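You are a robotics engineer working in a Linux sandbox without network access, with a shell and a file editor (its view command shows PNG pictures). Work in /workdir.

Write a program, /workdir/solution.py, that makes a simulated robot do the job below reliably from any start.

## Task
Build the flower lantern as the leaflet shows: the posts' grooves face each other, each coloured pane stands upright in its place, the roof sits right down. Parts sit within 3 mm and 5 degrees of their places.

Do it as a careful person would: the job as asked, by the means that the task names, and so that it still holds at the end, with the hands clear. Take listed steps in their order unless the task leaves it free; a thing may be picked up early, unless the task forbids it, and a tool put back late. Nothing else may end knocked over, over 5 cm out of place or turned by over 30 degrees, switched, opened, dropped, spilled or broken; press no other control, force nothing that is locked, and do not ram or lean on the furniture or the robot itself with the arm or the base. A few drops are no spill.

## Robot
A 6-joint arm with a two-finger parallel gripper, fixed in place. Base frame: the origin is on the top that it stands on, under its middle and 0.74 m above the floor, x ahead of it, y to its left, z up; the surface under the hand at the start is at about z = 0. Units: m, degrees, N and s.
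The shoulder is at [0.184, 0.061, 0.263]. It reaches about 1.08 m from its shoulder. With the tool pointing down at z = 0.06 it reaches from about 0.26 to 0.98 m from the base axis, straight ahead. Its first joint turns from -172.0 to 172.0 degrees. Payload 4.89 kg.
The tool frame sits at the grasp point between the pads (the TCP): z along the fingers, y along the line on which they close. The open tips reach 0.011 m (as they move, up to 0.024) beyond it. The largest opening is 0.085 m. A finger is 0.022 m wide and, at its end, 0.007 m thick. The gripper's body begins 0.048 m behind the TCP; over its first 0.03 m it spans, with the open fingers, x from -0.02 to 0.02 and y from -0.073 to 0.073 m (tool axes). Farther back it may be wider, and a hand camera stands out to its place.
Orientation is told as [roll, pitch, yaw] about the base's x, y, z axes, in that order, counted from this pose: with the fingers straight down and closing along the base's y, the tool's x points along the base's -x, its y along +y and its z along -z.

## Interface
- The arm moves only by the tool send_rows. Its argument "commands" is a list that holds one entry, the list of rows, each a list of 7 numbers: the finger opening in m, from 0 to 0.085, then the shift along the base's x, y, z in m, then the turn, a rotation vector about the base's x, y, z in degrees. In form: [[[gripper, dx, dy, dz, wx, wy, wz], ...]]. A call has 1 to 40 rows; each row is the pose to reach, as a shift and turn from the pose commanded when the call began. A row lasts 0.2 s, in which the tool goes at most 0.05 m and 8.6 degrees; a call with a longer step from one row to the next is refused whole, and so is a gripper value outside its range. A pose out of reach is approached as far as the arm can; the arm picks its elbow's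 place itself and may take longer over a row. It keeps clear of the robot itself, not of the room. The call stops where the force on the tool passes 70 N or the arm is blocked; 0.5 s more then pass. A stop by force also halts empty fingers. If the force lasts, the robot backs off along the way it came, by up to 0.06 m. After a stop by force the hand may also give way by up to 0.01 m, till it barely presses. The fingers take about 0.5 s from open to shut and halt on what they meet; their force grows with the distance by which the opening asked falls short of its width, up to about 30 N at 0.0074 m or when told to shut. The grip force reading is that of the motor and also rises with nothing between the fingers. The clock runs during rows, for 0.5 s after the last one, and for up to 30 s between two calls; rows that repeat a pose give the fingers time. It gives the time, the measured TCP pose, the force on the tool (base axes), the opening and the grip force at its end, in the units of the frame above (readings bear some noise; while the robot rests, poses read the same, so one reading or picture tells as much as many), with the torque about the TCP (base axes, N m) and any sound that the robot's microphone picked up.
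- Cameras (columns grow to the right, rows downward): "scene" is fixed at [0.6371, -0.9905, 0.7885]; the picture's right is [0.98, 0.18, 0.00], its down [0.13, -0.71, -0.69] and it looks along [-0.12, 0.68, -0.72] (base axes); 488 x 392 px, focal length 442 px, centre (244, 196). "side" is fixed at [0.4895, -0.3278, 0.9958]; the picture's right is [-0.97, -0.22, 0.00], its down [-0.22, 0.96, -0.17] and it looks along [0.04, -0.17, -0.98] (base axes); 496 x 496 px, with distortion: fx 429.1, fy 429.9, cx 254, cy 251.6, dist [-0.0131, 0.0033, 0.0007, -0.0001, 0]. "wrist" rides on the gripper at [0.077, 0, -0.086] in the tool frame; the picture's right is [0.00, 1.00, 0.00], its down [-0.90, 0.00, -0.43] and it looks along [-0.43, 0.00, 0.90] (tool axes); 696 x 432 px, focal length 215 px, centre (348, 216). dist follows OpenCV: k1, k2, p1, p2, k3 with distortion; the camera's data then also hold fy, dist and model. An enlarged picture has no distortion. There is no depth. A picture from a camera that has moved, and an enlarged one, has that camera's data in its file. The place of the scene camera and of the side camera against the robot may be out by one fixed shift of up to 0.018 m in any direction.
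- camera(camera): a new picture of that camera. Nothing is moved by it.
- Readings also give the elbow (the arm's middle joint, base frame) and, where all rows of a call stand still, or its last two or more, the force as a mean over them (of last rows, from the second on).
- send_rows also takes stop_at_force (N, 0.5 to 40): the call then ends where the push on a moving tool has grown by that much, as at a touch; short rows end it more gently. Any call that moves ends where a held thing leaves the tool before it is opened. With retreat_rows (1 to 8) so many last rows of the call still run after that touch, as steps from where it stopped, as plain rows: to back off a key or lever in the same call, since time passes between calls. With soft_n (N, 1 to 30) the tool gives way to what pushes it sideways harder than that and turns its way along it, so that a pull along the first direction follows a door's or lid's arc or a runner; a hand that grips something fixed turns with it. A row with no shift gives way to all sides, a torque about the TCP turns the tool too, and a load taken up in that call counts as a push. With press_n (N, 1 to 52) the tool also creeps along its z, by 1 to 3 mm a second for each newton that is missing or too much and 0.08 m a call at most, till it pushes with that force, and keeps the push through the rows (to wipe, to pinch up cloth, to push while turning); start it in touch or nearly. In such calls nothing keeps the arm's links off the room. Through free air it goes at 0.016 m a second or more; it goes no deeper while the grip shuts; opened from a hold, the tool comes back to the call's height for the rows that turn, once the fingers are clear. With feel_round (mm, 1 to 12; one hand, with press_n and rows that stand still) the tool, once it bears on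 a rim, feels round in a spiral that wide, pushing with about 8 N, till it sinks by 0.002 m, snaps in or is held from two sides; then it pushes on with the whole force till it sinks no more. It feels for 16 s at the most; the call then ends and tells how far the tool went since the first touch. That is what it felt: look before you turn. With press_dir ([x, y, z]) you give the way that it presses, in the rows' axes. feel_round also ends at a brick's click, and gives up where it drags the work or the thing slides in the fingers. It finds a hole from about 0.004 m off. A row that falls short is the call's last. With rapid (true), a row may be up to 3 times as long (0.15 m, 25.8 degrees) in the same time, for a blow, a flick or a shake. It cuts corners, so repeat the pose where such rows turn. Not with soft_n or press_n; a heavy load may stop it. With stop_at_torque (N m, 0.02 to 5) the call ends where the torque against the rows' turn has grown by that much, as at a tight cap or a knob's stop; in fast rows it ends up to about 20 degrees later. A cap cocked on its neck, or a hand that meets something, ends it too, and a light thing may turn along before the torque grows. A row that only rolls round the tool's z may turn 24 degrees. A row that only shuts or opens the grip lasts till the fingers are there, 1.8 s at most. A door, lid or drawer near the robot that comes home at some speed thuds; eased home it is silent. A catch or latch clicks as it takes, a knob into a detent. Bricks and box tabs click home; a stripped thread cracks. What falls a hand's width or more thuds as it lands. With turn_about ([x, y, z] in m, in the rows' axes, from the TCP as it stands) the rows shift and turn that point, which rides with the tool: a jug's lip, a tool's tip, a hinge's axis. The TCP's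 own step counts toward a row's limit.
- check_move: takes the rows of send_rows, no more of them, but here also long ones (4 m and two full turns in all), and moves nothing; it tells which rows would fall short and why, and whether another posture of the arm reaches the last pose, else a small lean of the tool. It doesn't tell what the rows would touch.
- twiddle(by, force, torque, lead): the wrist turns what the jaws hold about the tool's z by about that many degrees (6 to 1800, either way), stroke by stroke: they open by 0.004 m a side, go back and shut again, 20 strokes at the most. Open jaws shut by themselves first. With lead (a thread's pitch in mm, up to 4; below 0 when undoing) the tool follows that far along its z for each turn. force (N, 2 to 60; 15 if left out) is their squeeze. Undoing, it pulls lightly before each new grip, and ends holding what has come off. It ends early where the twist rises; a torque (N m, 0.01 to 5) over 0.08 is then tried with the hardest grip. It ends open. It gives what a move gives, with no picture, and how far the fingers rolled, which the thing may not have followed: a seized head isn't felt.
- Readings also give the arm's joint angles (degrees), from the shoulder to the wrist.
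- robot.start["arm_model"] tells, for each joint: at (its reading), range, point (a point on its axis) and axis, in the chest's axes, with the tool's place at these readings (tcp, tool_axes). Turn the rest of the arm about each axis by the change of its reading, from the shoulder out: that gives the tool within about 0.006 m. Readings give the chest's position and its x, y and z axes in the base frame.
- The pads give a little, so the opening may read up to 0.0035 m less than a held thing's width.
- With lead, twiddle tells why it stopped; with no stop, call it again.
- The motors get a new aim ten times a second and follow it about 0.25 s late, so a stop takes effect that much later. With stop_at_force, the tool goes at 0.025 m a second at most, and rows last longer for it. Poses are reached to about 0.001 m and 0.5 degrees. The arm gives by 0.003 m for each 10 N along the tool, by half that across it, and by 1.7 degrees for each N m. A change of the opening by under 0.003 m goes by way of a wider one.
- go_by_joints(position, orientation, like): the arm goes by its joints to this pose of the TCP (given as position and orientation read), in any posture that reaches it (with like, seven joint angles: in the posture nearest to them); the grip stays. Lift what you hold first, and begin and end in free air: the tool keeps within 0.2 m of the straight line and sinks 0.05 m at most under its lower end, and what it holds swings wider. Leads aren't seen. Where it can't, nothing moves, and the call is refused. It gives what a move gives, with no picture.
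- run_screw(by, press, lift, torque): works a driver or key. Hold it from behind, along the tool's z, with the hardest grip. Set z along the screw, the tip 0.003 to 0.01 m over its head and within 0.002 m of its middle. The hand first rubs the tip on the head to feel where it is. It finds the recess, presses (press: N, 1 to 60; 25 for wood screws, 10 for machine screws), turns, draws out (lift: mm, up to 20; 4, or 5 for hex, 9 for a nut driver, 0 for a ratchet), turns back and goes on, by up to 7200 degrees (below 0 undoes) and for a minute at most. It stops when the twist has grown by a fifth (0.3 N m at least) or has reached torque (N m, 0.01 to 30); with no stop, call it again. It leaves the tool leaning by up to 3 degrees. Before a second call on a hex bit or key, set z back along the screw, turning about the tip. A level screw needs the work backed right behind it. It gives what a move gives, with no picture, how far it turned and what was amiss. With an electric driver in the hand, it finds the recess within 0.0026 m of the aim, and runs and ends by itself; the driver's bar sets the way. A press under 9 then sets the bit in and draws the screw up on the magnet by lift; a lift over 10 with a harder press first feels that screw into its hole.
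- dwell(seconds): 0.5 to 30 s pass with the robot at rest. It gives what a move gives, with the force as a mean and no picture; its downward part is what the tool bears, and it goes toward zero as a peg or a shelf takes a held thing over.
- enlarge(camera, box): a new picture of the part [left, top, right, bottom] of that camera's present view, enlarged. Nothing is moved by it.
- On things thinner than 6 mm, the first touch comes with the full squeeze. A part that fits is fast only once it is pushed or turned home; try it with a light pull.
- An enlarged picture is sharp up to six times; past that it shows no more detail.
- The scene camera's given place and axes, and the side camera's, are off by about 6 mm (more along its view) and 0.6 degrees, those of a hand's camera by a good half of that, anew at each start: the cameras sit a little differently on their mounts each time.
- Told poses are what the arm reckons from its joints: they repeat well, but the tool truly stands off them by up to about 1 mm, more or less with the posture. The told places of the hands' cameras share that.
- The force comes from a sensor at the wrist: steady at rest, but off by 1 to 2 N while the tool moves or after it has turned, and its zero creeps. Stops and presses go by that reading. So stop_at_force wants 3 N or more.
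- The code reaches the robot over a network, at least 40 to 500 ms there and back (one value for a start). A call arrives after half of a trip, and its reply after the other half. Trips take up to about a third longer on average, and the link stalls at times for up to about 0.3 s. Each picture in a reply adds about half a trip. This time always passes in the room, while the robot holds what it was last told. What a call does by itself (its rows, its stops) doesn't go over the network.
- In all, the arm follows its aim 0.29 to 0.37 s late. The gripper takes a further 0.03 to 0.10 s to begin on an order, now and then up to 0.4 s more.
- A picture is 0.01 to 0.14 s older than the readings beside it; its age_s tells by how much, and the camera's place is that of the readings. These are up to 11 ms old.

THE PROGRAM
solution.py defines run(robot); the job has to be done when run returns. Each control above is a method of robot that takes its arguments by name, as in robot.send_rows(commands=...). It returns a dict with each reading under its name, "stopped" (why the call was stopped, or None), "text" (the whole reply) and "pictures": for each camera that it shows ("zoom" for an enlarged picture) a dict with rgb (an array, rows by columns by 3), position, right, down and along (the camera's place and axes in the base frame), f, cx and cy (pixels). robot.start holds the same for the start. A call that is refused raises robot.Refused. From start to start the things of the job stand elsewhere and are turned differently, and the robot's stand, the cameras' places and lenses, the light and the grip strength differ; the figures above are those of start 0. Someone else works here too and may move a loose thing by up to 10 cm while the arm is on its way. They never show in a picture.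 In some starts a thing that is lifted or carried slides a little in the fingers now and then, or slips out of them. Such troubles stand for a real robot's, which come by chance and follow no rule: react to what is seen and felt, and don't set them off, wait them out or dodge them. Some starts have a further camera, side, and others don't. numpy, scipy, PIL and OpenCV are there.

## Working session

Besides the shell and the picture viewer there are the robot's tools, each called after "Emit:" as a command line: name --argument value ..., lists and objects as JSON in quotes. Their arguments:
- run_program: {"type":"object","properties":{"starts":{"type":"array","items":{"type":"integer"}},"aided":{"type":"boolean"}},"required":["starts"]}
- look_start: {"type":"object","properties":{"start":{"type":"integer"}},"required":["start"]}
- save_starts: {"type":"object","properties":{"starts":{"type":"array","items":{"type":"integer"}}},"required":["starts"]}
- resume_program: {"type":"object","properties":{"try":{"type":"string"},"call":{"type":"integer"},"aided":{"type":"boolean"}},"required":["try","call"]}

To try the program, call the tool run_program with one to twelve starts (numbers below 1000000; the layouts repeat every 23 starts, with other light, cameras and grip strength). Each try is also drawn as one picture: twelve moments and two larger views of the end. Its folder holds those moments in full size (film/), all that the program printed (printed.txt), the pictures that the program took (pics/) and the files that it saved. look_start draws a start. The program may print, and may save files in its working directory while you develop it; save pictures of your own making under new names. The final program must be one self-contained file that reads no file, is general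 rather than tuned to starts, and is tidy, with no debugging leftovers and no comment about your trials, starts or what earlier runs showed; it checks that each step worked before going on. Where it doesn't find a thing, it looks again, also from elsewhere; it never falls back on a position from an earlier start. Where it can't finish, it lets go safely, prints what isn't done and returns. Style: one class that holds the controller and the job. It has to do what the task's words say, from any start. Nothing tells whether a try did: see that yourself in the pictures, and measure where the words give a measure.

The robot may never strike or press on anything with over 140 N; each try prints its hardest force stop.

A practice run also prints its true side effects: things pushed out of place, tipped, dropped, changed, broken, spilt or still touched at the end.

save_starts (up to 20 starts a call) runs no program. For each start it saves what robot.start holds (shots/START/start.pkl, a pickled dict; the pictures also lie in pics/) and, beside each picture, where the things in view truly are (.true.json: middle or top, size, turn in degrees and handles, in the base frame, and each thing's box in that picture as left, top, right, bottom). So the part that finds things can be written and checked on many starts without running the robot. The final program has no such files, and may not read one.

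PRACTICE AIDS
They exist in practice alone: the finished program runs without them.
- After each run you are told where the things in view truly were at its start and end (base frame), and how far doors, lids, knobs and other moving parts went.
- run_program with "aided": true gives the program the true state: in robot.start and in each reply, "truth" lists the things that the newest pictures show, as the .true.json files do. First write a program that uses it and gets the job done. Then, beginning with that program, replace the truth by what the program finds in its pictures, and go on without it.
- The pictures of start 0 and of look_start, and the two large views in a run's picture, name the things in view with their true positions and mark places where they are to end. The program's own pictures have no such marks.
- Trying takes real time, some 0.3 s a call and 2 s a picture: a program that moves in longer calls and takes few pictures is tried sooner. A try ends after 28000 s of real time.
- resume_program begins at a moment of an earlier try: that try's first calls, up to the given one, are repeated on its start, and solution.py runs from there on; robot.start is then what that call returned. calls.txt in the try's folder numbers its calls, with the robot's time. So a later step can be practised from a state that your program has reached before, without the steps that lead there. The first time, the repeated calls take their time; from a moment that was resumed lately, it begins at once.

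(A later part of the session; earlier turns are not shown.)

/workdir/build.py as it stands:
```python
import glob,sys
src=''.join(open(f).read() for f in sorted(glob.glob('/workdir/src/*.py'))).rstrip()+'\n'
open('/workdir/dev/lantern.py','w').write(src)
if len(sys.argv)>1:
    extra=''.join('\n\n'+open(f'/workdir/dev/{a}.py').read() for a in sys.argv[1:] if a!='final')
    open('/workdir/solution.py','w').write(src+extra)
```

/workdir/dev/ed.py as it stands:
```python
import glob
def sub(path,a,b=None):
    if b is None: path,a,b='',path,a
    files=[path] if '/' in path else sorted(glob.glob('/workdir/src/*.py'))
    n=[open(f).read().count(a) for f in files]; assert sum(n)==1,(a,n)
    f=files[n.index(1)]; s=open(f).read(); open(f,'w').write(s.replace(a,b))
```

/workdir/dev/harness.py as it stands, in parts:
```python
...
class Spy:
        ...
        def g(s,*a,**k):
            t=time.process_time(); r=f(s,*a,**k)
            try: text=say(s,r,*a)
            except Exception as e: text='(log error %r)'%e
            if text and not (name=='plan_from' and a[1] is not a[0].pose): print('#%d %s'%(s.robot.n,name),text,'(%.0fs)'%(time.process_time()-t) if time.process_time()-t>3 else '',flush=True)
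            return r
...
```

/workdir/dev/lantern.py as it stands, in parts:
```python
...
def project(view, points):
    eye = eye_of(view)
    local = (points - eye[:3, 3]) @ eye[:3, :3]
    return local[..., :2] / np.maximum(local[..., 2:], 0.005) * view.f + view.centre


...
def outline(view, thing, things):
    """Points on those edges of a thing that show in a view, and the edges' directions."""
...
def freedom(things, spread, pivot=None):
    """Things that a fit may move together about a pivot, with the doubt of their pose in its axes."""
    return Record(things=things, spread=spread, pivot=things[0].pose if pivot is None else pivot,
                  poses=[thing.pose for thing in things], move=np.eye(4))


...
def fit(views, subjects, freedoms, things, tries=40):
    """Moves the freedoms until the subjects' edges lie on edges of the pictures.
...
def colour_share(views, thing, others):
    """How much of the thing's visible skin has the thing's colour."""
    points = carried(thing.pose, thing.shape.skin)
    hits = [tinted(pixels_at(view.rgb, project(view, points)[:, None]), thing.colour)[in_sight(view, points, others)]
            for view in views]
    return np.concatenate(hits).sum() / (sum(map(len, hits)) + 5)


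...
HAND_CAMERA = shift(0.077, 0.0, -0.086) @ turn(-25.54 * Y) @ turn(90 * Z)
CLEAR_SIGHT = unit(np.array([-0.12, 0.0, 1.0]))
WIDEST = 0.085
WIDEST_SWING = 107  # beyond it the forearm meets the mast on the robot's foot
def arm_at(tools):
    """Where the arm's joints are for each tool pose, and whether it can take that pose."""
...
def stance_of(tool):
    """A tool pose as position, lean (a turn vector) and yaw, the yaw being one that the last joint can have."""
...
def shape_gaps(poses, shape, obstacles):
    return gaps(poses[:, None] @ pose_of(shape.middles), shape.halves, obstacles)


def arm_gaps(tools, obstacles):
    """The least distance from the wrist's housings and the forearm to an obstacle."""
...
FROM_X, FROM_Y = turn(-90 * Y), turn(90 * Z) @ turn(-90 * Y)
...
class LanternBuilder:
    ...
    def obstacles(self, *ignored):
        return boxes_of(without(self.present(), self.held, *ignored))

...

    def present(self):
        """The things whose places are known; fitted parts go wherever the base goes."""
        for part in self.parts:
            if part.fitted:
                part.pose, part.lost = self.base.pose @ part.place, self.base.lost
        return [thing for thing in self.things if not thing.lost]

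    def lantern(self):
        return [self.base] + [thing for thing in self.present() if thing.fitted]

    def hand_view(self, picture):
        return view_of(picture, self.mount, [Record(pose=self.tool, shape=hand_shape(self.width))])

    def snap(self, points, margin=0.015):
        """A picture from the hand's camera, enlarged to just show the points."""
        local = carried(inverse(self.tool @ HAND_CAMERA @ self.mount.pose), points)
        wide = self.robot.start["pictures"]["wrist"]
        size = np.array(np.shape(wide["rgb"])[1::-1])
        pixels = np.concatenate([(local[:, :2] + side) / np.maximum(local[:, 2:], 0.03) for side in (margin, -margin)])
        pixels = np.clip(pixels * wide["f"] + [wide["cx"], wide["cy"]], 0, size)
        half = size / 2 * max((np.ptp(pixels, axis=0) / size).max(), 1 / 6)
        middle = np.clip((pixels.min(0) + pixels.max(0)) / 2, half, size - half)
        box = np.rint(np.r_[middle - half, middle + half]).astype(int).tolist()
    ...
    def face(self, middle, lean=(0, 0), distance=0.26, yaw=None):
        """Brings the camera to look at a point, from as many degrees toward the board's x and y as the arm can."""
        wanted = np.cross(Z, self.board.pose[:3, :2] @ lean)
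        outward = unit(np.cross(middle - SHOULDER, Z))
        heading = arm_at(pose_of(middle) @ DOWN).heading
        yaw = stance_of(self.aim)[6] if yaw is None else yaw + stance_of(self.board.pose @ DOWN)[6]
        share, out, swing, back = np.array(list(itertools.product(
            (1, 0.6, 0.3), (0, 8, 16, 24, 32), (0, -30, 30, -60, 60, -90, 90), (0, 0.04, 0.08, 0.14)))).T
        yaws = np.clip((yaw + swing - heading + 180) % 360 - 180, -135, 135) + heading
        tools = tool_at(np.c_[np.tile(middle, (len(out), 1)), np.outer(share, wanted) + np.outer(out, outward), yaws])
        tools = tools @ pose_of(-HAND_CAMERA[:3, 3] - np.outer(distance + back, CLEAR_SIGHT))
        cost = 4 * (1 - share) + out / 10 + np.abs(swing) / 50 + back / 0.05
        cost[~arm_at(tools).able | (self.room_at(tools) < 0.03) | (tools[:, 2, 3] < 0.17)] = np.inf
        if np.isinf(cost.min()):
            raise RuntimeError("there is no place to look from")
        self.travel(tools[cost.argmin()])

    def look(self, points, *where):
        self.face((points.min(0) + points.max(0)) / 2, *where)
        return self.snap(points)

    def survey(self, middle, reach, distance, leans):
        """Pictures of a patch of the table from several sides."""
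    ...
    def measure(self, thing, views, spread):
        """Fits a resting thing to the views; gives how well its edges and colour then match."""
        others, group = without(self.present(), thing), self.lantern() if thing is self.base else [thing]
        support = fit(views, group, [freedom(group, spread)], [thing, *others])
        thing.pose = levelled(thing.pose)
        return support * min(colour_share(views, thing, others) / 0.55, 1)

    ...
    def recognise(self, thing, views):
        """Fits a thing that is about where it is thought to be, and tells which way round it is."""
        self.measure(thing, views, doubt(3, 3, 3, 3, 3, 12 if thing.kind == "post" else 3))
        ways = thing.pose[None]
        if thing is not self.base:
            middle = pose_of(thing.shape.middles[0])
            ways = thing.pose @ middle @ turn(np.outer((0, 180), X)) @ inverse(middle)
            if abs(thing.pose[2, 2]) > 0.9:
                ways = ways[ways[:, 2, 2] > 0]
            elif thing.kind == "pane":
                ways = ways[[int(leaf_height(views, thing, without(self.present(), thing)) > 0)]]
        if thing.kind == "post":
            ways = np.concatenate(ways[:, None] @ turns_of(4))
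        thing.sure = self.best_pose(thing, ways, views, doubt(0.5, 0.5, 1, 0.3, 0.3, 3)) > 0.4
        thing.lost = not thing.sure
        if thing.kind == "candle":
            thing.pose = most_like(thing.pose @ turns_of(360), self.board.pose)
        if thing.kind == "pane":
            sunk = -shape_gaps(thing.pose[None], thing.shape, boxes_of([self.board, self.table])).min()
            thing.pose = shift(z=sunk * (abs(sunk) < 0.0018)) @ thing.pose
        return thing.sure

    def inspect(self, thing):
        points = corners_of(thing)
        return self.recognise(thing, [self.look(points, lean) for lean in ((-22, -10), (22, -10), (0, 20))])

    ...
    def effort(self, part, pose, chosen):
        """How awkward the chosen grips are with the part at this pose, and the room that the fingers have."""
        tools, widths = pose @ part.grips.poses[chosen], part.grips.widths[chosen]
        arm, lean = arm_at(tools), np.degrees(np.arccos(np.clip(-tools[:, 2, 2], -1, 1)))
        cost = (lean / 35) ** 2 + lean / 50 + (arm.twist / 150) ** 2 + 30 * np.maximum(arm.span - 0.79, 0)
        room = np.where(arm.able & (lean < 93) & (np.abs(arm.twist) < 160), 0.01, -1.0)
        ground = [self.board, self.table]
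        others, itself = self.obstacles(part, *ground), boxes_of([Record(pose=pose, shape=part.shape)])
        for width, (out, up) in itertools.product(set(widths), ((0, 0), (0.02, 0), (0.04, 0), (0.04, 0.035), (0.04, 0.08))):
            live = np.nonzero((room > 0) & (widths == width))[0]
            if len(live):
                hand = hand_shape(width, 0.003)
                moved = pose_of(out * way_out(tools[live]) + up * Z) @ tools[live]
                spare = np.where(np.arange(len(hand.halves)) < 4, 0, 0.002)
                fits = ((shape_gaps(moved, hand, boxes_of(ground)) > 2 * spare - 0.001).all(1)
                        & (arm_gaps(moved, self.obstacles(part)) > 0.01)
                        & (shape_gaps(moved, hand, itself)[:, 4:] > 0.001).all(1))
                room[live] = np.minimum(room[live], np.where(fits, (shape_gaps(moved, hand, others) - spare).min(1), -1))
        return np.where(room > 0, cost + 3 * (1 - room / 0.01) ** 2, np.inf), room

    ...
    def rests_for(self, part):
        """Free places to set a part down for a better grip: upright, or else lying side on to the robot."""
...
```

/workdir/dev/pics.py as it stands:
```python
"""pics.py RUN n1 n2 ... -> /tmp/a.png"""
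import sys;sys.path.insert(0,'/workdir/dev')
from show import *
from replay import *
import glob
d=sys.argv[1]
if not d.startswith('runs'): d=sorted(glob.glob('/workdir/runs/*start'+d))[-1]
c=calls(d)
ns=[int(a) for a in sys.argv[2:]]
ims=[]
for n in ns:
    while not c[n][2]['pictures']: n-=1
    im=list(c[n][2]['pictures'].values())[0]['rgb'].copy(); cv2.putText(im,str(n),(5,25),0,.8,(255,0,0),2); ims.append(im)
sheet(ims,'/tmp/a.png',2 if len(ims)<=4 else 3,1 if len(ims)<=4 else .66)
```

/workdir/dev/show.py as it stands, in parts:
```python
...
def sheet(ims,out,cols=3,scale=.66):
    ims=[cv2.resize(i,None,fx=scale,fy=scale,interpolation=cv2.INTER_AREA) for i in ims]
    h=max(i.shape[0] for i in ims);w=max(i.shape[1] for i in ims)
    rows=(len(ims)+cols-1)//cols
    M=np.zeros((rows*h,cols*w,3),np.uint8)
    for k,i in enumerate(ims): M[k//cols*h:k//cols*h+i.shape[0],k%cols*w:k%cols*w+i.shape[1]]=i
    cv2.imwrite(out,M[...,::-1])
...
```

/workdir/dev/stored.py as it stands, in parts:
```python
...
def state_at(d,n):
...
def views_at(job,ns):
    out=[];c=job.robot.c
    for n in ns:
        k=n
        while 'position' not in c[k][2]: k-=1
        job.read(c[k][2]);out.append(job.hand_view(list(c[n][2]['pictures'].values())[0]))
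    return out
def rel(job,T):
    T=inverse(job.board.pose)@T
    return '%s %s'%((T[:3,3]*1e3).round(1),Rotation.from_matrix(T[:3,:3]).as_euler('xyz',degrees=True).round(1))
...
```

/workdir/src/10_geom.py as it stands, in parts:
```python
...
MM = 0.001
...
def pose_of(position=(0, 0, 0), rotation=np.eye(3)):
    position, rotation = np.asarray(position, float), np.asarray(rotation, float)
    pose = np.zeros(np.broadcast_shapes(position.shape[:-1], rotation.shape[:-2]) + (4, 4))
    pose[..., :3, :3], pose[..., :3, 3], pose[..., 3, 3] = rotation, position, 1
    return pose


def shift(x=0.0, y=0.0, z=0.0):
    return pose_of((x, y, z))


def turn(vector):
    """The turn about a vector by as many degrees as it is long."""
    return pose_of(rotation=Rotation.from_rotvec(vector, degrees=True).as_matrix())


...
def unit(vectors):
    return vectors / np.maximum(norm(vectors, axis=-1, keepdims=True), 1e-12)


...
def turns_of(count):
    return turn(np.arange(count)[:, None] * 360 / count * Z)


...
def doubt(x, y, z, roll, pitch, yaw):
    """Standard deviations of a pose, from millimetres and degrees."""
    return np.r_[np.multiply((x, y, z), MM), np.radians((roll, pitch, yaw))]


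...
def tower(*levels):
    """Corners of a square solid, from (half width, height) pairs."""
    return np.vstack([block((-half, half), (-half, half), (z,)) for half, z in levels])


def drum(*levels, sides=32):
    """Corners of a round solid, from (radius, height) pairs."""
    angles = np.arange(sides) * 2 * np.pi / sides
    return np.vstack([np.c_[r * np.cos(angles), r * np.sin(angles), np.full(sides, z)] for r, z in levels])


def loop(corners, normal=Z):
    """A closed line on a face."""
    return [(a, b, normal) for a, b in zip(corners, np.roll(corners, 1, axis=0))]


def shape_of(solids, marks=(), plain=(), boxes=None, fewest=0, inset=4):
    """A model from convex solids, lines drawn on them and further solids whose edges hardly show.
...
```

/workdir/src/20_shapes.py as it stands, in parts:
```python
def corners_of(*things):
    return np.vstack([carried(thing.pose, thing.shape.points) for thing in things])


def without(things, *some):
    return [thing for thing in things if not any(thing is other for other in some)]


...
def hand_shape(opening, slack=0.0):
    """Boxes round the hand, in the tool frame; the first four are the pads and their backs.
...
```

```bash
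cd /workdir && ./p - <<'E'
from stored import *
from show import sheet
job=state_at('014_start326',498);p=job.parts[-1]
V=views_at(job,(494,496,498,502))
p.pose=job.board.pose@pose_of(np.array([-177.8,71.3,51.1])*MM,Rotation.from_euler('xyz',[151.6,-12.3,30.6],degrees=True).as_matrix())
ims=[]
for v in V:
    im=np.uint8(v.rgb.clip(0,255)).copy()
    for q in project(v,outline(v,p,job.present())[0]): cv2.circle(im,tuple(q.round().astype(int)),1,(0,255,255),-1)
    ims.append(im)
sheet(ims,'/tmp/a.png',2,1)
k=np.nonzero(p.grips.widths<.02)[0]
c,r=job.effort(p,p.pose,k)
for i,a,b in zip(k,c,r): t=p.pose@p.grips.poses[i];print(stance_of(t)[3:].round(),arm_at(t).able,arm_at(t).twist.round(),a,b,arm_gaps(t[None],job.obstacles(p)),shape_gaps(t[None],hand_shape(.014),job.obstacles(p)).min())
print([(g.place[:3,3],g.place[2,2].round(1),round(g.cost,1)) for g in job.rests_for(p)][::4])
E
```

```text
[ 58. -22.   0.  -7.] True 82.0 inf -0.0057212351858922286 [0.03] -0.0037212351858922285
[-110.   42.    0.  -35.] True -177.0 inf -1.0 [-0.16] -0.10968101620616733
[  19.   75.   -0. -133.] True -114.0 inf -1.0 [-0.04] -0.0413422013224469
[19. 75. -0. 47.] True 66.0 inf -1.0 [-0.04] -0.009392248086558981
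[-25. -99.   0. -76.] False -106.0 inf -1.0 [-0.16] -0.05264742881814905
[-25. -99.   0. 104.] False 74.0 inf -1.0 [-0.16] -0.05264742881814906
[  58.  -22.    0. -187.] True -98.0 inf -0.017811069297638857 [0.03] -0.015811069297638855
[-110.   42.    0.  145.] True 3.0 inf -1.0 [-0.16] -0.10968101620616731
[(array([-0.02,  0.07,  0.04]), np.float64(0.9), np.float64(0.6)), (array([-0.1 , -0.23,  0.01]), np.float64(1.0), np.float64(1.2)), (array([-0.1 , -0.23,  0.03]), np.float64(0.9), np.float64(1.2)), (array([ 0.06, -0.23,  0.01]), np.float64(1.0), np.float64(1.5)), (array([ 0.06, -0.23,  0.03]), np.float64(0.9), np.float64(1.5)), (array([ 0.06, -0.23,  0.03]), np.float64(0.9), np.float64(1.5)), (array([-0.02,  0.07,  0.05]), np.float64(-0.8), np.float64(13.5)), (array([-0.1 , -0.23,  0.04]), np.float64(-0.8), np.float64(14.0)), (array([-0.1 , -0.23,  0.04]), np.float64(-0.8), np.float64(15.6)), (array([ 0.06, -0.23,  0.04]), np.float64(-0.8), np.float64(16.0))]
```

View /tmp/a.png

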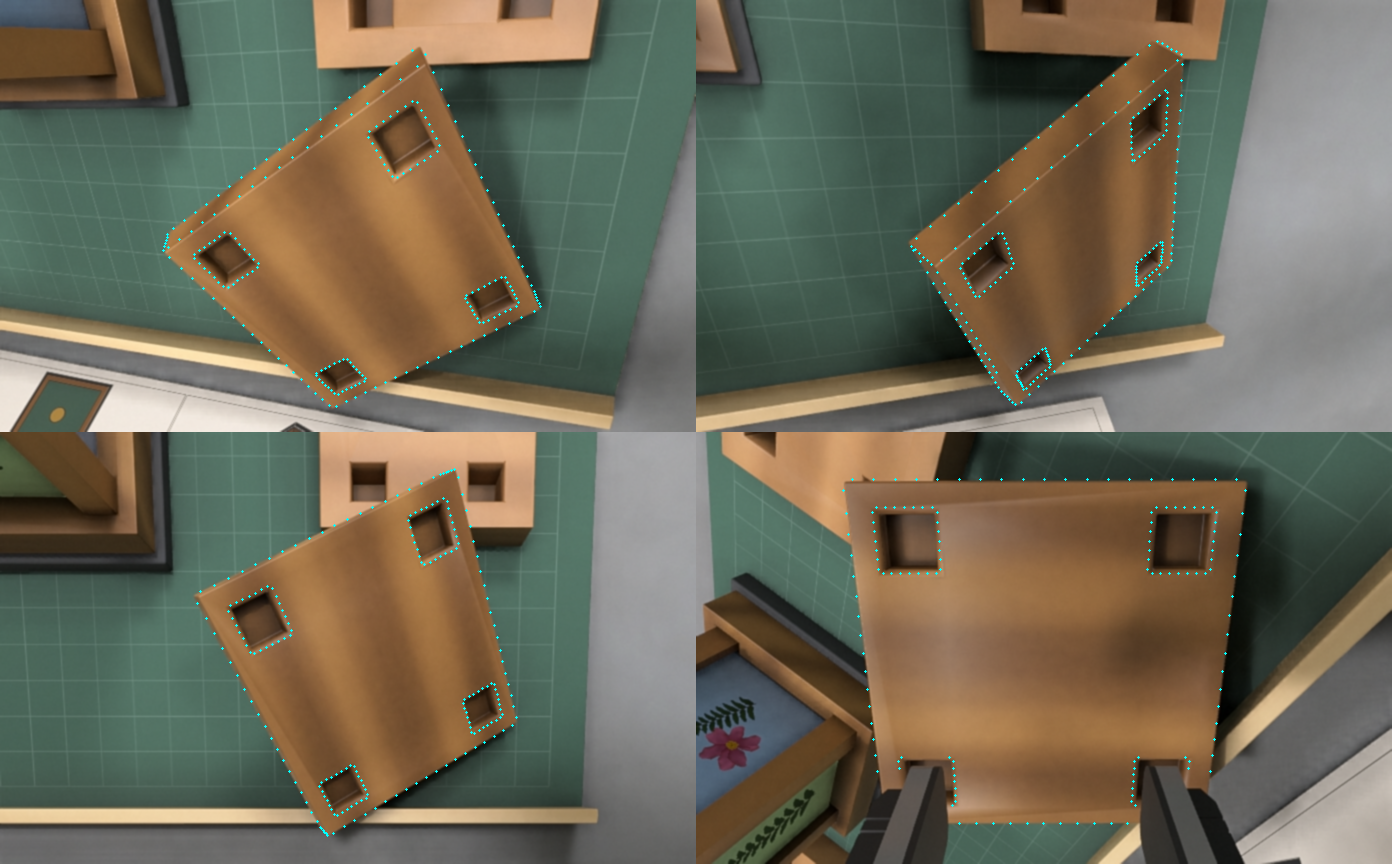

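```bash
cd /workdir && ./p - <<'E'
from ed import sub
sub("tower((10, 0))[[0, 1, 3, 2]], -Z)","tower((8.7, 0))[[0, 1, 3, 2]], -Z)")
sub('''[shift(0.061, 0, -0.007) @ FROM_X @ turn(90 * Z)], {9: 4}, (0,)))))''','''[shift(0.061, y, -0.007) @ FROM_X @ turn(90 * Z) for y in (-0.022, 0, 0.022)],
         {9: 4}, (0, 10, 20, 30, 45)))))''')
E
python build.py harness resume
```

```text
(no output)
```

Emit:
resume_program --try "014_start326" --call 484

```text
start 326: the program ran to its end; ended at 1039 s after 165 calls; force stops 0; side effects: none; picture: runs/020_start326/film.png
truly, at the start (base frame, m): lantern post middle [0.335, -0.322, 0.08], turned 45.0 degrees; lantern post middle [0.378, -0.365, 0.08], turned -45.0 degrees; lantern post middle [0.381, -0.276, 0.08], turned -135.0 degrees; lantern post middle [0.424, -0.319, 0.08], turned 135.0 degrees; pink flower pane middle [0.717, -0.563, 0.067], turned -45.0 degrees; yellow flower pane middle [0.639, -0.641, 0.067], turned -45.0 degrees; green flower pane middle [0.756, -0.524, 0.067], turned -45.0 degrees; blue flower pane middle [0.678, -0.602, 0.067], turned -45.0 degrees; battery candle middle [0.414, -0.626, 0.024], turned -138.0 degrees; lantern roof middle [0.517, -0.275, 0.038], turned -45.0 degrees; lantern leaflet middle [0.754, -0.214, 0.133], turned -46.0 degrees; lantern work board middle [0.565, -0.425, 0.017], turned -45.0 degrees; lantern base middle [0.526, -0.464, 0.029], turned -45.0 degrees
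truly, at the end (base frame, m): lantern post middle [0.522, -0.513, 0.095], turned 39.0 degrees; lantern post middle [0.467, -0.446, 0.095], turned -51.0 degrees; lantern post middle [0.534, -0.392, 0.095], turned -141.0 degrees; lantern post middle [0.588, -0.458, 0.095], turned 129.0 degrees; pink flower pane middle [0.494, -0.479, 0.098], turned -51.0 degrees; yellow flower pane middle [0.555, -0.486, 0.098], turned -140.0 degrees; green flower pane middle [0.561, -0.425, 0.098], turned -51.0 degrees; blue flower pane middle [0.5, -0.419, 0.098], turned -141.0 degrees; battery candle middle [0.527, -0.453, 0.067], turned -142.0 degrees; lantern roof middle [0.616, -0.258, 0.06], turned 132.0 degrees; lantern leaflet middle [0.763, -0.207, 0.133], turned -48.0 degrees; lantern base middle [0.528, -0.452, 0.029], turned -51.0 degrees; lantern work board middle [0.565, -0.425, 0.017], turned -45.0 degrees
Not done, because the base is nowhere to be seen. Still to be fitted: roof.
cpu 37
```

```bash
cd /workdir && cat runs/020_start326/log.txt | cut -c1-200 | head -30
```

```text
#9 guesses roof 2 [-177.2   71.2   50.5] [152.  -11.9  30.4] | [-182.9   75.7   62.4] [-27.9 -12.   30.4] (4s)
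#15 recognise roof True [-177.4   71.2   50.5] [151.7 -12.1  30.5] [0.42] 
#15 plan_from roof cost 19.3 w 0.014 rooms [9.9 7.5] pick [ 51. -46. -19.] to base [  0.   0. 124.] [  0.   0. 180.] lean 90 
#17 still_there roof [-178.1   72.1   50.7] [151.7 -12.1  30.6] [0.55 0.54] 
#19 still_there roof [-178.1   72.4   50.6] [151.6 -12.1  30.7] [0.49 0.51] 
#23 pick roof w 0.0160 grip [-19.3  -7.  -76.9] [90. 20. -0.] 
#28 check_hold 0.61 0.38 grip [-16.9  -5.  -72.8] [92.1 20.9 -0.3] off [ 0.   5.4 47.5] [ 2.1 -0.4 -1. ] 
#33 check_hold 0.65 0.30 grip [-16.4  -6.8 -76.6] [90.  16.3  0.2] off [ 1.5 -2.8 21.6] [-2.5  0.3  4.7] 
   #35 stopped in row 4: the force on the tool changed by as much a [] [0.4802, -0.5266, 0.1679] 821.5
#38 check_hold 0.65 0.38 grip [-16.2  -3.6 -76.5] [90.8 16.4  1.2] off [ 0.  -0.1  8.9] [-2.4  1.4  4.5] 
#44 check_hold 0.67 0.53 grip [-14.5  -4.2 -78.9] [92.  15.4  0.1] off [ 4.  -1.7 20.1] [ 1.9 -0.9  1.3] 
   #47 stopped in row 5: the force on the tool changed by as much a [] [0.4764, -0.5262, 0.1603] 834.9
#49 put roof off [-0.3 -0.1 -0.7] [ 1.2 -0.6  1.3] 
#53 sits_right roof False [0.07 0.07] off [-0.7 -0.4 -4.6] [  0.1  -2.3 175.2] base [ -1.  -54.   42.4] [-0.  -0.1 -0.1] 
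#59 sits_right roof False [0.04 0.04] off [ 1.1  1.6 -5.4] [  -3.1   -1.2 -179.5] base [ -1.1 -57.2  42.5] [-0.  -0.1 -0.3] 
#65 recognise roof False [  0.  -53.2 159.6] [ -10.7    1.3 -179.8] [0.07] 
#74 guesses roof 3 [ -6.1 -30.7 177.3] [  0.1   0.  -95. ] | [ -6.1 -30.7 177.3] [ -0.    0.1 175. ] 
#80 recognise roof True [ -6.  -30.6 177.3] [  0.1   0.  -95. ] [0.75] 
#80 plan_from roof cost 0.0 w 0.025 rooms [10. 10.] pick [ -0.   0. -50.] to base [  0.   0. 124.] [  0.   0. -90.] lean 0 
#82 still_there roof [ -5.8 -30.6 176.9] [  0.1   0.  -94.9] [0.84 0.83] 
#84 still_there roof [ -5.8 -30.6 176.7] [  0.1   0.  -94.9] [0.85 0.83] 
#88 pick roof w 0.0248 grip [ -0.   -0.  -48.2] [ -0.   0. -90.] 
#92 check_hold 0.35 0.79 grip [  0.2  -0.7 -47.8] [  0.1  -0.5 -89.3] off [ 5.8 -1.4 49.4] [-0.1  0.1 -0.4] 
#98 recognise base False [ -5.6 -45.8  41.8] [ 1.4 -4.  -5.5] [0.13] 
#106 guesses base 0  
#114 guesses base 0  
#122 guesses base 1 [ -7.7 -45.6  44.4] [-0.1 -0.  84.2] (3s)
#128 recognise base False [ -7.  -45.3  43.4] [-0.1 -0.  83.9] [0.31] 
#136 guesses base 0  (6s)
#144 guesses base 0  
```

```bash
cd /workdir && python dev/pics.py runs/020_start326 92 94 96 100 102 104 124 126 128
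```

```text
(no output)
```

View /tmp/a.png

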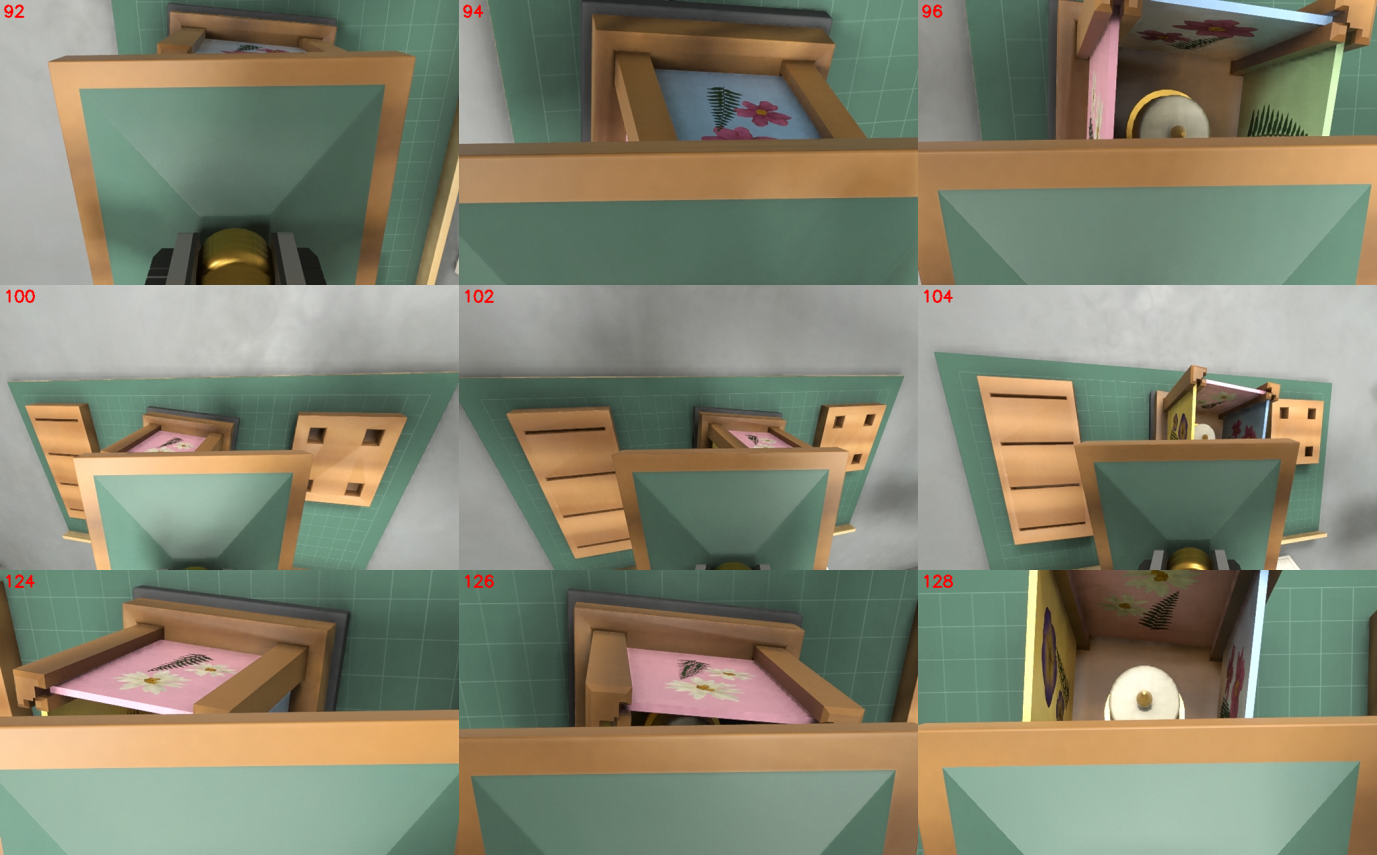

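```bash
cd /workdir && ./p - <<'E'
from ed import sub
sub('''CLEAR_SIGHT = unit(np.array([-0.12, 0.0, 1.0]))
''','')
sub('''        tools = tools @ pose_of(-HAND_CAMERA[:3, 3] - np.outer(distance + back, CLEAR_SIGHT))
''','''        sight = unit(Z + (0.2 if self.held else -0.12) * X)  # past the fingers and what they hold
        tools = tools @ pose_of(-HAND_CAMERA[:3, 3] - np.outer(distance + back, sight))
''')
sub('''        return self.snap(points)

''','''        view = self.snap(points)
        if self.held:
            view.screens.append(Record(pose=self.held.pose, shape=self.held.shape))
        return view

''')
sub('''    def present(self):
        """The things whose places are known; fitted parts go wherever the base goes."""
        for part in self.parts:
            if part.fitted:
                part.pose, part.lost = self.base.pose @ part.place, self.base.lost
        return [thing for thing in self.things if not thing.lost]

    def lantern(self):
        return [self.base] + [thing for thing in self.present() if thing.fitted]
''','''    def lantern(self):
        """The base and the fitted parts, which go wherever it goes."""
        fitted = [part for part in self.parts if part.fitted]
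        for part in fitted:
            part.pose, part.lost = self.base.pose @ part.place, self.base.lost
        return [self.base, *fitted]

    def present(self):
        """The things whose places are known."""
        self.lantern()
        return [thing for thing in self.things if not thing.lost]

    def whole(self, thing):
        return self.lantern() if thing is self.base else [thing]
''')
sub('''        others, group = without(self.present(), thing), self.lantern() if thing is self.base else [thing]
''','''        group = self.whole(thing)
        others = group[1:] + without(self.present(), self.held, *group)
''')
sub('''        points = corners_of(thing)
        return self.recognise''','''        points = corners_of(*self.whole(thing))
        return self.recognise''')
sub('''        self.measure(thing, views, doubt(3, 3, 3, 3, 3, 12 if thing.kind == "post" else 3))
''','''        tilt = 0.2 if thing is self.base else 3
        self.measure(thing, views, doubt(4, 4, tilt, tilt, tilt, 12 if thing.kind == "post" else 3))
''')
sub('''        room = np.where(arm.able & (lean < 93) & (np.abs(arm.twist) < 160), 0.01, -1.0)
''','''        able = arm.able & (lean < 93) & (np.abs(arm.twist) < 160) & (np.abs(tools[:, 2, 1]) < 0.96)
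        room = np.where(able, 0.01, -1.0)
''')
E
python build.py harness resume
```

```text
(no output)
```

Emit:
resume_program --try "014_start326" --call 484

```text
start 326: the program ran to its end; ended at 903 s after 86 calls; force stops 0; side effects: none; picture: runs/021_start326/film.png
truly, at the start (base frame, m): lantern post middle [0.335, -0.322, 0.08], turned 45.0 degrees; lantern post middle [0.378, -0.365, 0.08], turned -45.0 degrees; lantern post middle [0.381, -0.276, 0.08], turned -135.0 degrees; lantern post middle [0.424, -0.319, 0.08], turned 135.0 degrees; pink flower pane middle [0.717, -0.563, 0.067], turned -45.0 degrees; yellow flower pane middle [0.639, -0.641, 0.067], turned -45.0 degrees; green flower pane middle [0.756, -0.524, 0.067], turned -45.0 degrees; blue flower pane middle [0.678, -0.602, 0.067], turned -45.0 degrees; battery candle middle [0.414, -0.626, 0.024], turned -138.0 degrees; lantern roof middle [0.517, -0.275, 0.038], turned -45.0 degrees; lantern leaflet middle [0.754, -0.214, 0.133], turned -46.0 degrees; lantern work board middle [0.565, -0.425, 0.017], turned -45.0 degrees; lantern base middle [0.526, -0.464, 0.029], turned -45.0 degrees
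truly, at the end (base frame, m): lantern post middle [0.526, -0.525, 0.095], turned 45.0 degrees; lantern post middle [0.465, -0.464, 0.095], turned -45.0 degrees; lantern post middle [0.526, -0.403, 0.095], turned -135.0 degrees; lantern post middle [0.587, -0.464, 0.095], turned 135.0 degrees; pink flower pane middle [0.495, -0.495, 0.098], turned -45.0 degrees; yellow flower pane middle [0.556, -0.495, 0.098], turned -135.0 degrees; green flower pane middle [0.556, -0.434, 0.098], turned -45.0 degrees; blue flower pane middle [0.495, -0.434, 0.098], turned -135.0 degrees; battery candle middle [0.526, -0.464, 0.067], turned -136.0 degrees; lantern roof middle [0.525, -0.464, 0.182], turned 45.0 degrees; lantern base middle [0.526, -0.464, 0.029], turned -45.0 degrees; lantern work board middle [0.565, -0.425, 0.017], turned -45.0 degrees
The lantern is built.
cpu 11
```

```bash
cd /workdir && cat runs/021_start326/log.txt | cut -c1-200 | head -30
```

```text
#9 guesses roof 4 [-177.2   71.2   50.5] [-166.6  -27.3  -65.9] | [-177.2   71.2   50.5] [152.  -11.9  30.4] (4s)
#15 recognise roof True [-177.4   71.2   50.5] [-166.3  -27.6  -65.9] [0.42] 
#15 plan_from roof cost 16.8 w 0.014 rooms [ 9.8 10. ] pick [ 56. -34. -13.] to board [-100. -230.   34.] [  0. -20. -90.] lean 70 
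#17 still_there roof [-178.2   72.1   50.7] [-166.5  -27.7  -65.6] [0.52 0.5 ] 
#19 still_there roof [-178.3   72.4   50.5] [-166.4  -27.7  -65.7] [0.45 0.48] 
#23 pick roof w 0.0160 grip [ 11.9  -7.  -81.4] [ 90. -80.  -0.] 
#27 check_hold 0.48 0.44 grip [ 12.5  -5.6 -81.2] [ 90.9 -80.8  -0.9] off [14.3 -1.2 37. ] [-0.  0.  1.] 
#31 check_hold 0.09 0.46 grip [ 12.5  -5.8 -81.1] [ 91.1 -80.7  -1.3] off [ 3.8 -0.4 10.6] [-0.5  0.1  0. ] 
#35 check_hold 0.05 0.40 grip [ 12.3  -7.7 -80.5] [ 88.7 -80.5   1.3] off [-1.1  0.4 -2.4] [-0.1  1.2 -0.3] 
#37 put roof off [-1.1  0.4 -2.4] [-0.1  1.2 -0.3] 
#43 recognise roof False [ -98.1 -231.8   26.8] [ -0.2 -10.9 -90.8] [0.31] 
#52 guesses roof 1 [ -98.7 -232.5   14.8] [  0.1  -0.  -90.8] 
#58 recognise roof True [ -98.7 -232.1   15.3] [  0.1  -0.  -90.8] [0.7] 
#58 plan_from roof cost 0.0 w 0.025 rooms [10. 10.] pick [ -0.   0. -46.] to base [  0.   0. 124.] [  0.   0. -90.] lean 0 
#60 still_there roof [ -98.4 -232.1   14.7] [  0.1  -0.  -90.8] [0.87 0.86] 
#62 still_there roof [ -98.4 -232.1   14.6] [  0.1  -0.  -90.8] [0.83 0.84] 
#66 pick roof w 0.0248 grip [ -0.   -0.  -48.2] [ -0.   0. -90.] 
#70 check_hold 0.60 0.81 grip [ -0.1  -0.3 -48.6] [ -0.2   0.  -89.9] off [-0.2 -0.2 49.4] [-0.1 -0.4 -0.3] 
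#75 check_hold 0.38 0.80 grip [ -0.5   0.1 -48.4] [ -0.2   0.1 -89.9] off [-1.   1.1 20.5] [-0.1 -0.3  0.8] 
   #79 stopped in row 5: the force on the tool changed by as much a [] [0.5246, -0.4648, 0.2161] 892.4
#81 put roof off [0.2 0.1 1.3] [ 0.  -0.2  0.8] 
#85 sits_right roof True [0.78 0.78] off [0.  0.5 1.5] [ -0.   -0.  -89.4] base [ -0.8 -56.2  42.5] [-0.  -0.1 -0.9] 
The lantern is built.
cpu 11
```

```bash
cd /workdir && ./p - <<'E'
from stored import *
job=state_at('014_start326',498);p=job.parts[-1]
up=job.board.pose@pose_of(np.array([-177.8,71.3,51.1])*MM,Rotation.from_euler('xyz',[151.6,-12.3,30.6],degrees=True).as_matrix())
V=views_at(job,(494,496,498))
L=[l for l in open('runs/014_start326/log.txt') if 'recognise roof' in l][0];n=int(L.split()[0][1:]);print(L)
W=views_at(job,(n-4,n-2,n));flat=job.board.pose@shift(-.1405,.072,.024)
def mk(th=14,s=8.7,top=44,half=61,pyr=52):
    marks = loop(tower((pyr, 0))[[0, 1, 3, 2]])
    for middle in tower((43, -th)): marks += loop(middle + tower((s, 0))[[0, 1, 3, 2]], -Z)
    knob = drum((12.4, top-17), (12.4, top-4), (11.2, top-1.2), (8.4, top))
    return shape_of([tower((half,-th),(half,0)), knob], marks, [tower((52, 0), (12, 24))])
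for kw in [{}]+[{k:v} for k,vs in dict(th=(13,15,16),s=(8,9.5,10,10.5,11),top=(42,43,45),half=(60.5,61.5)).items() for v in vs]:
    p.shape=mk(**kw);out=[]
    for p.pose,vs in ((up,V),(flat,W)):
        s=fit(vs,[p],[freedom([p],doubt(2,2,2,2,2,2))],job.present());out+=['%.3f %.2f'%(s,colour_share(vs,p,without(job.present(),p))),rel(job,p.pose)[:22]]
    print(kw,*out)
E
```

```text
#473 recognise roof True [-140.    72.1   24. ] [-0.1  0.  89.9] [0.77] 

{} 0.585 0.99 [-177.4   71.3   50.5] 0.772 0.89 [-140.    72.1   24. ]
{'th': 13} 0.572 0.99 [-177.8   71.6   51.5] 0.760 0.96 [-140.    72.1   24. ]
{'th': 15} 0.566 0.99 [-177.1   71.1   49.7] 0.773 0.89 [-140.    72.1   24.1]
{'th': 16} 0.521 0.99 [-176.7   70.7   48.8] 0.804 0.83 [-140.    72.1   24. ]
{'s': 8} 0.507 0.99 [-177.5   71.4   50.6] 0.772 0.89 [-140.    72.1   24. ]
{'s': 9.5} 0.538 0.99 [-177.7   71.5   50.7] 0.772 0.89 [-140.    72.1   24. ]
{'s': 10} 0.518 0.99 [-177.8   71.5   51.1] 0.772 0.89 [-140.    72.1   24. ]
{'s': 10.5} 0.448 0.99 [-177.8   71.5   51.4] 0.772 0.89 [-140.    72.1   24. ]
{'s': 11} 0.396 0.99 [-177.7   71.6   51.4] 0.772 0.89 [-140.    72.1   24. ]
{'top': 42} 0.585 0.99 [-177.4   71.3   50.5] 0.719 0.93 [-140.    72.1   24.2]
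{'top': 43} 0.585 0.99 [-177.4   71.3   50.5] 0.758 0.92 [-140.    72.1   24.2]
{'top': 45} 0.585 0.99 [-177.4   71.3   50.5] 0.747 0.89 [-140.    72.1   23.9]
{'half': 60.5} 0.579 0.99 [-177.2   71.1   50.7] 0.785 0.89 [-140.1   72.1   24.4]
{'half': 61.5} 0.501 0.99 [-177.5   71.3   50.1] 0.572 0.95 [-139.9   72.2   23.6]
```

```bash
cd /workdir && grep -h "sits_right roof True\|put roof" runs/01[1-6]*/log.txt | cut -c1-90 | awk '{$1="";print}' | sort | head -40; ./p - <<'E'
from ed import sub
sub("for middle in tower((43, -14)):","for middle in tower((43, -15)):")
sub("steps = [tower((half, -14), (half, z))","steps = [tower((half, -15), (half, z))")
sub("ROOF_PLACE = shift(z=0.124)","ROOF_PLACE = shift(z=0.125)")
sub("(0.014, turns_of(4), [shift(0.061, y, -0.007)","(0.016, turns_of(4), [shift(0.061, y, -0.007)")
E
python build.py harness
```

```text
 put roof off [ 0. -0.2 1.2] [ 0.1 -0.1 0.4]
 put roof off [ 0. -0.2 1.4] [-0.1 0.2 -0. ]
 put roof off [ 0.1 -0.2 1.1] [ 2. -0.3 2. ]
 put roof off [ 0.4 -0.1 0.6] [-0.2 -0. -0.1] (4s)
 put roof off [ 0.4 -0.3 -0.2] [-0.1 -0. -0. ]
 put roof off [ 0.4 -0.7 1. ] [ 0.3 0.3 -0. ]
 put roof off [ 0.8 -0.2 1.2] [-0.1 0.2 0.1]
 put roof off [ 1.1 -0.8 0.8] [-0.1 -0. 0.5]
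 put roof off [-0.2 -0.2 1.3] [ 0.2 -0. 0.3]
 put roof off [-0.3 -0. 0.5] [-0.3 -0.5 0.2]
 put roof off [-0.3 -0.5 1. ] [ 0. -0. -0.]
 put roof off [-0.4 0.1 0.9] [ 0. 0.1 -0.2]
 put roof off [-0.5 -0.6 1.2] [-0.2 0. 0.3]
 put roof off [-0.6 -0.2 1.4] [ 0.4 -0.2 -0.2]
 put roof off [-0.6 -0.3 1.4] [-0. -0.1 0.1]
 put roof off [-0.7 0.3 1. ] [-0. 0.1 -0.2]
 put roof off [0. 0.2 0.1] [ 0.1 2.1 -0.1]
 put roof off [0.1 0.4 1.3] [ 0.1 -0.2 -0. ]
 put roof off [0.4 0.6 0.4] [ 0.1 0.2 -0.2]
 sits_right roof True [0.63 0.63] off [-0.6 0.1 1.4] [0. 0. 0.7] base [ 0.6 -55.5
 sits_right roof True [0.67 0.67] off [ 0.2 -0.3 1.2] [ 0. 0. 90.] base [ -0.1 -54.8
 sits_right roof True [0.72 0.72] off [-0.4 -0.6 1.5] [-0.1 0. 90. ] base [ 0.1 -5
 sits_right roof True [0.72 0.72] off [0. 0.6 1.5] [-0. 0. 90.3] base [ 0.4 -41.1
 sits_right roof True [0.73 0.73] off [ 0.3 -0.1 1.5] [ 0. 0. 90.4] base [ 0.2 -5
 sits_right roof True [0.74 0.74] off [-0.4 0.1 1.3] [-0. 0. -0.1] base [ -0.1 -5
 sits_right roof True [0.75 0.75] off [ 0.4 -0.3 1.6] [ 0. 0. 90.4] base [ -0.5 -5
 sits_right roof True [0.77 0.77] off [0.2 0.3 1.3] [-0. 0. 90.1] base [ 0. -55.
 sits_right roof True [0.77 0.77] off [0.5 0.7 0.1] [ 0. 0. 90.2] base [ -0.6 -55.2
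 sits_right roof True [0.78 0.78] off [ 0.5 -0. 1.5] [-0. 0. 90.4] base [ -1.1 -5
 sits_right roof True [0.78 0.78] off [-0.2 0.5 1.3] [-0. 0. 0.2] base [ -0.2 -5
 sits_right roof True [0.78 0.78] off [-0.4 0.4 1.6] [-0.2 0. 90.1] base [ 0.1 -5
 sits_right roof True [0.79 0.79] off [ 0.6 -0.3 1.3] [-0. 0.1 90.2] base [ -0.4 -5
 sits_right roof True [0.79 0.79] off [-0.2 -0.2 1.7] [ 0. 0. 90.2] base [ -0.1 -5
```

```bash
cd /workdir && ./p - <<'E'
from ed import sub
sub("ROOF_PLACE = shift(z=0.125)","ROOF_PLACE = shift(z=0.1253)")
E
python build.py harness
```

```text
(no output)
```

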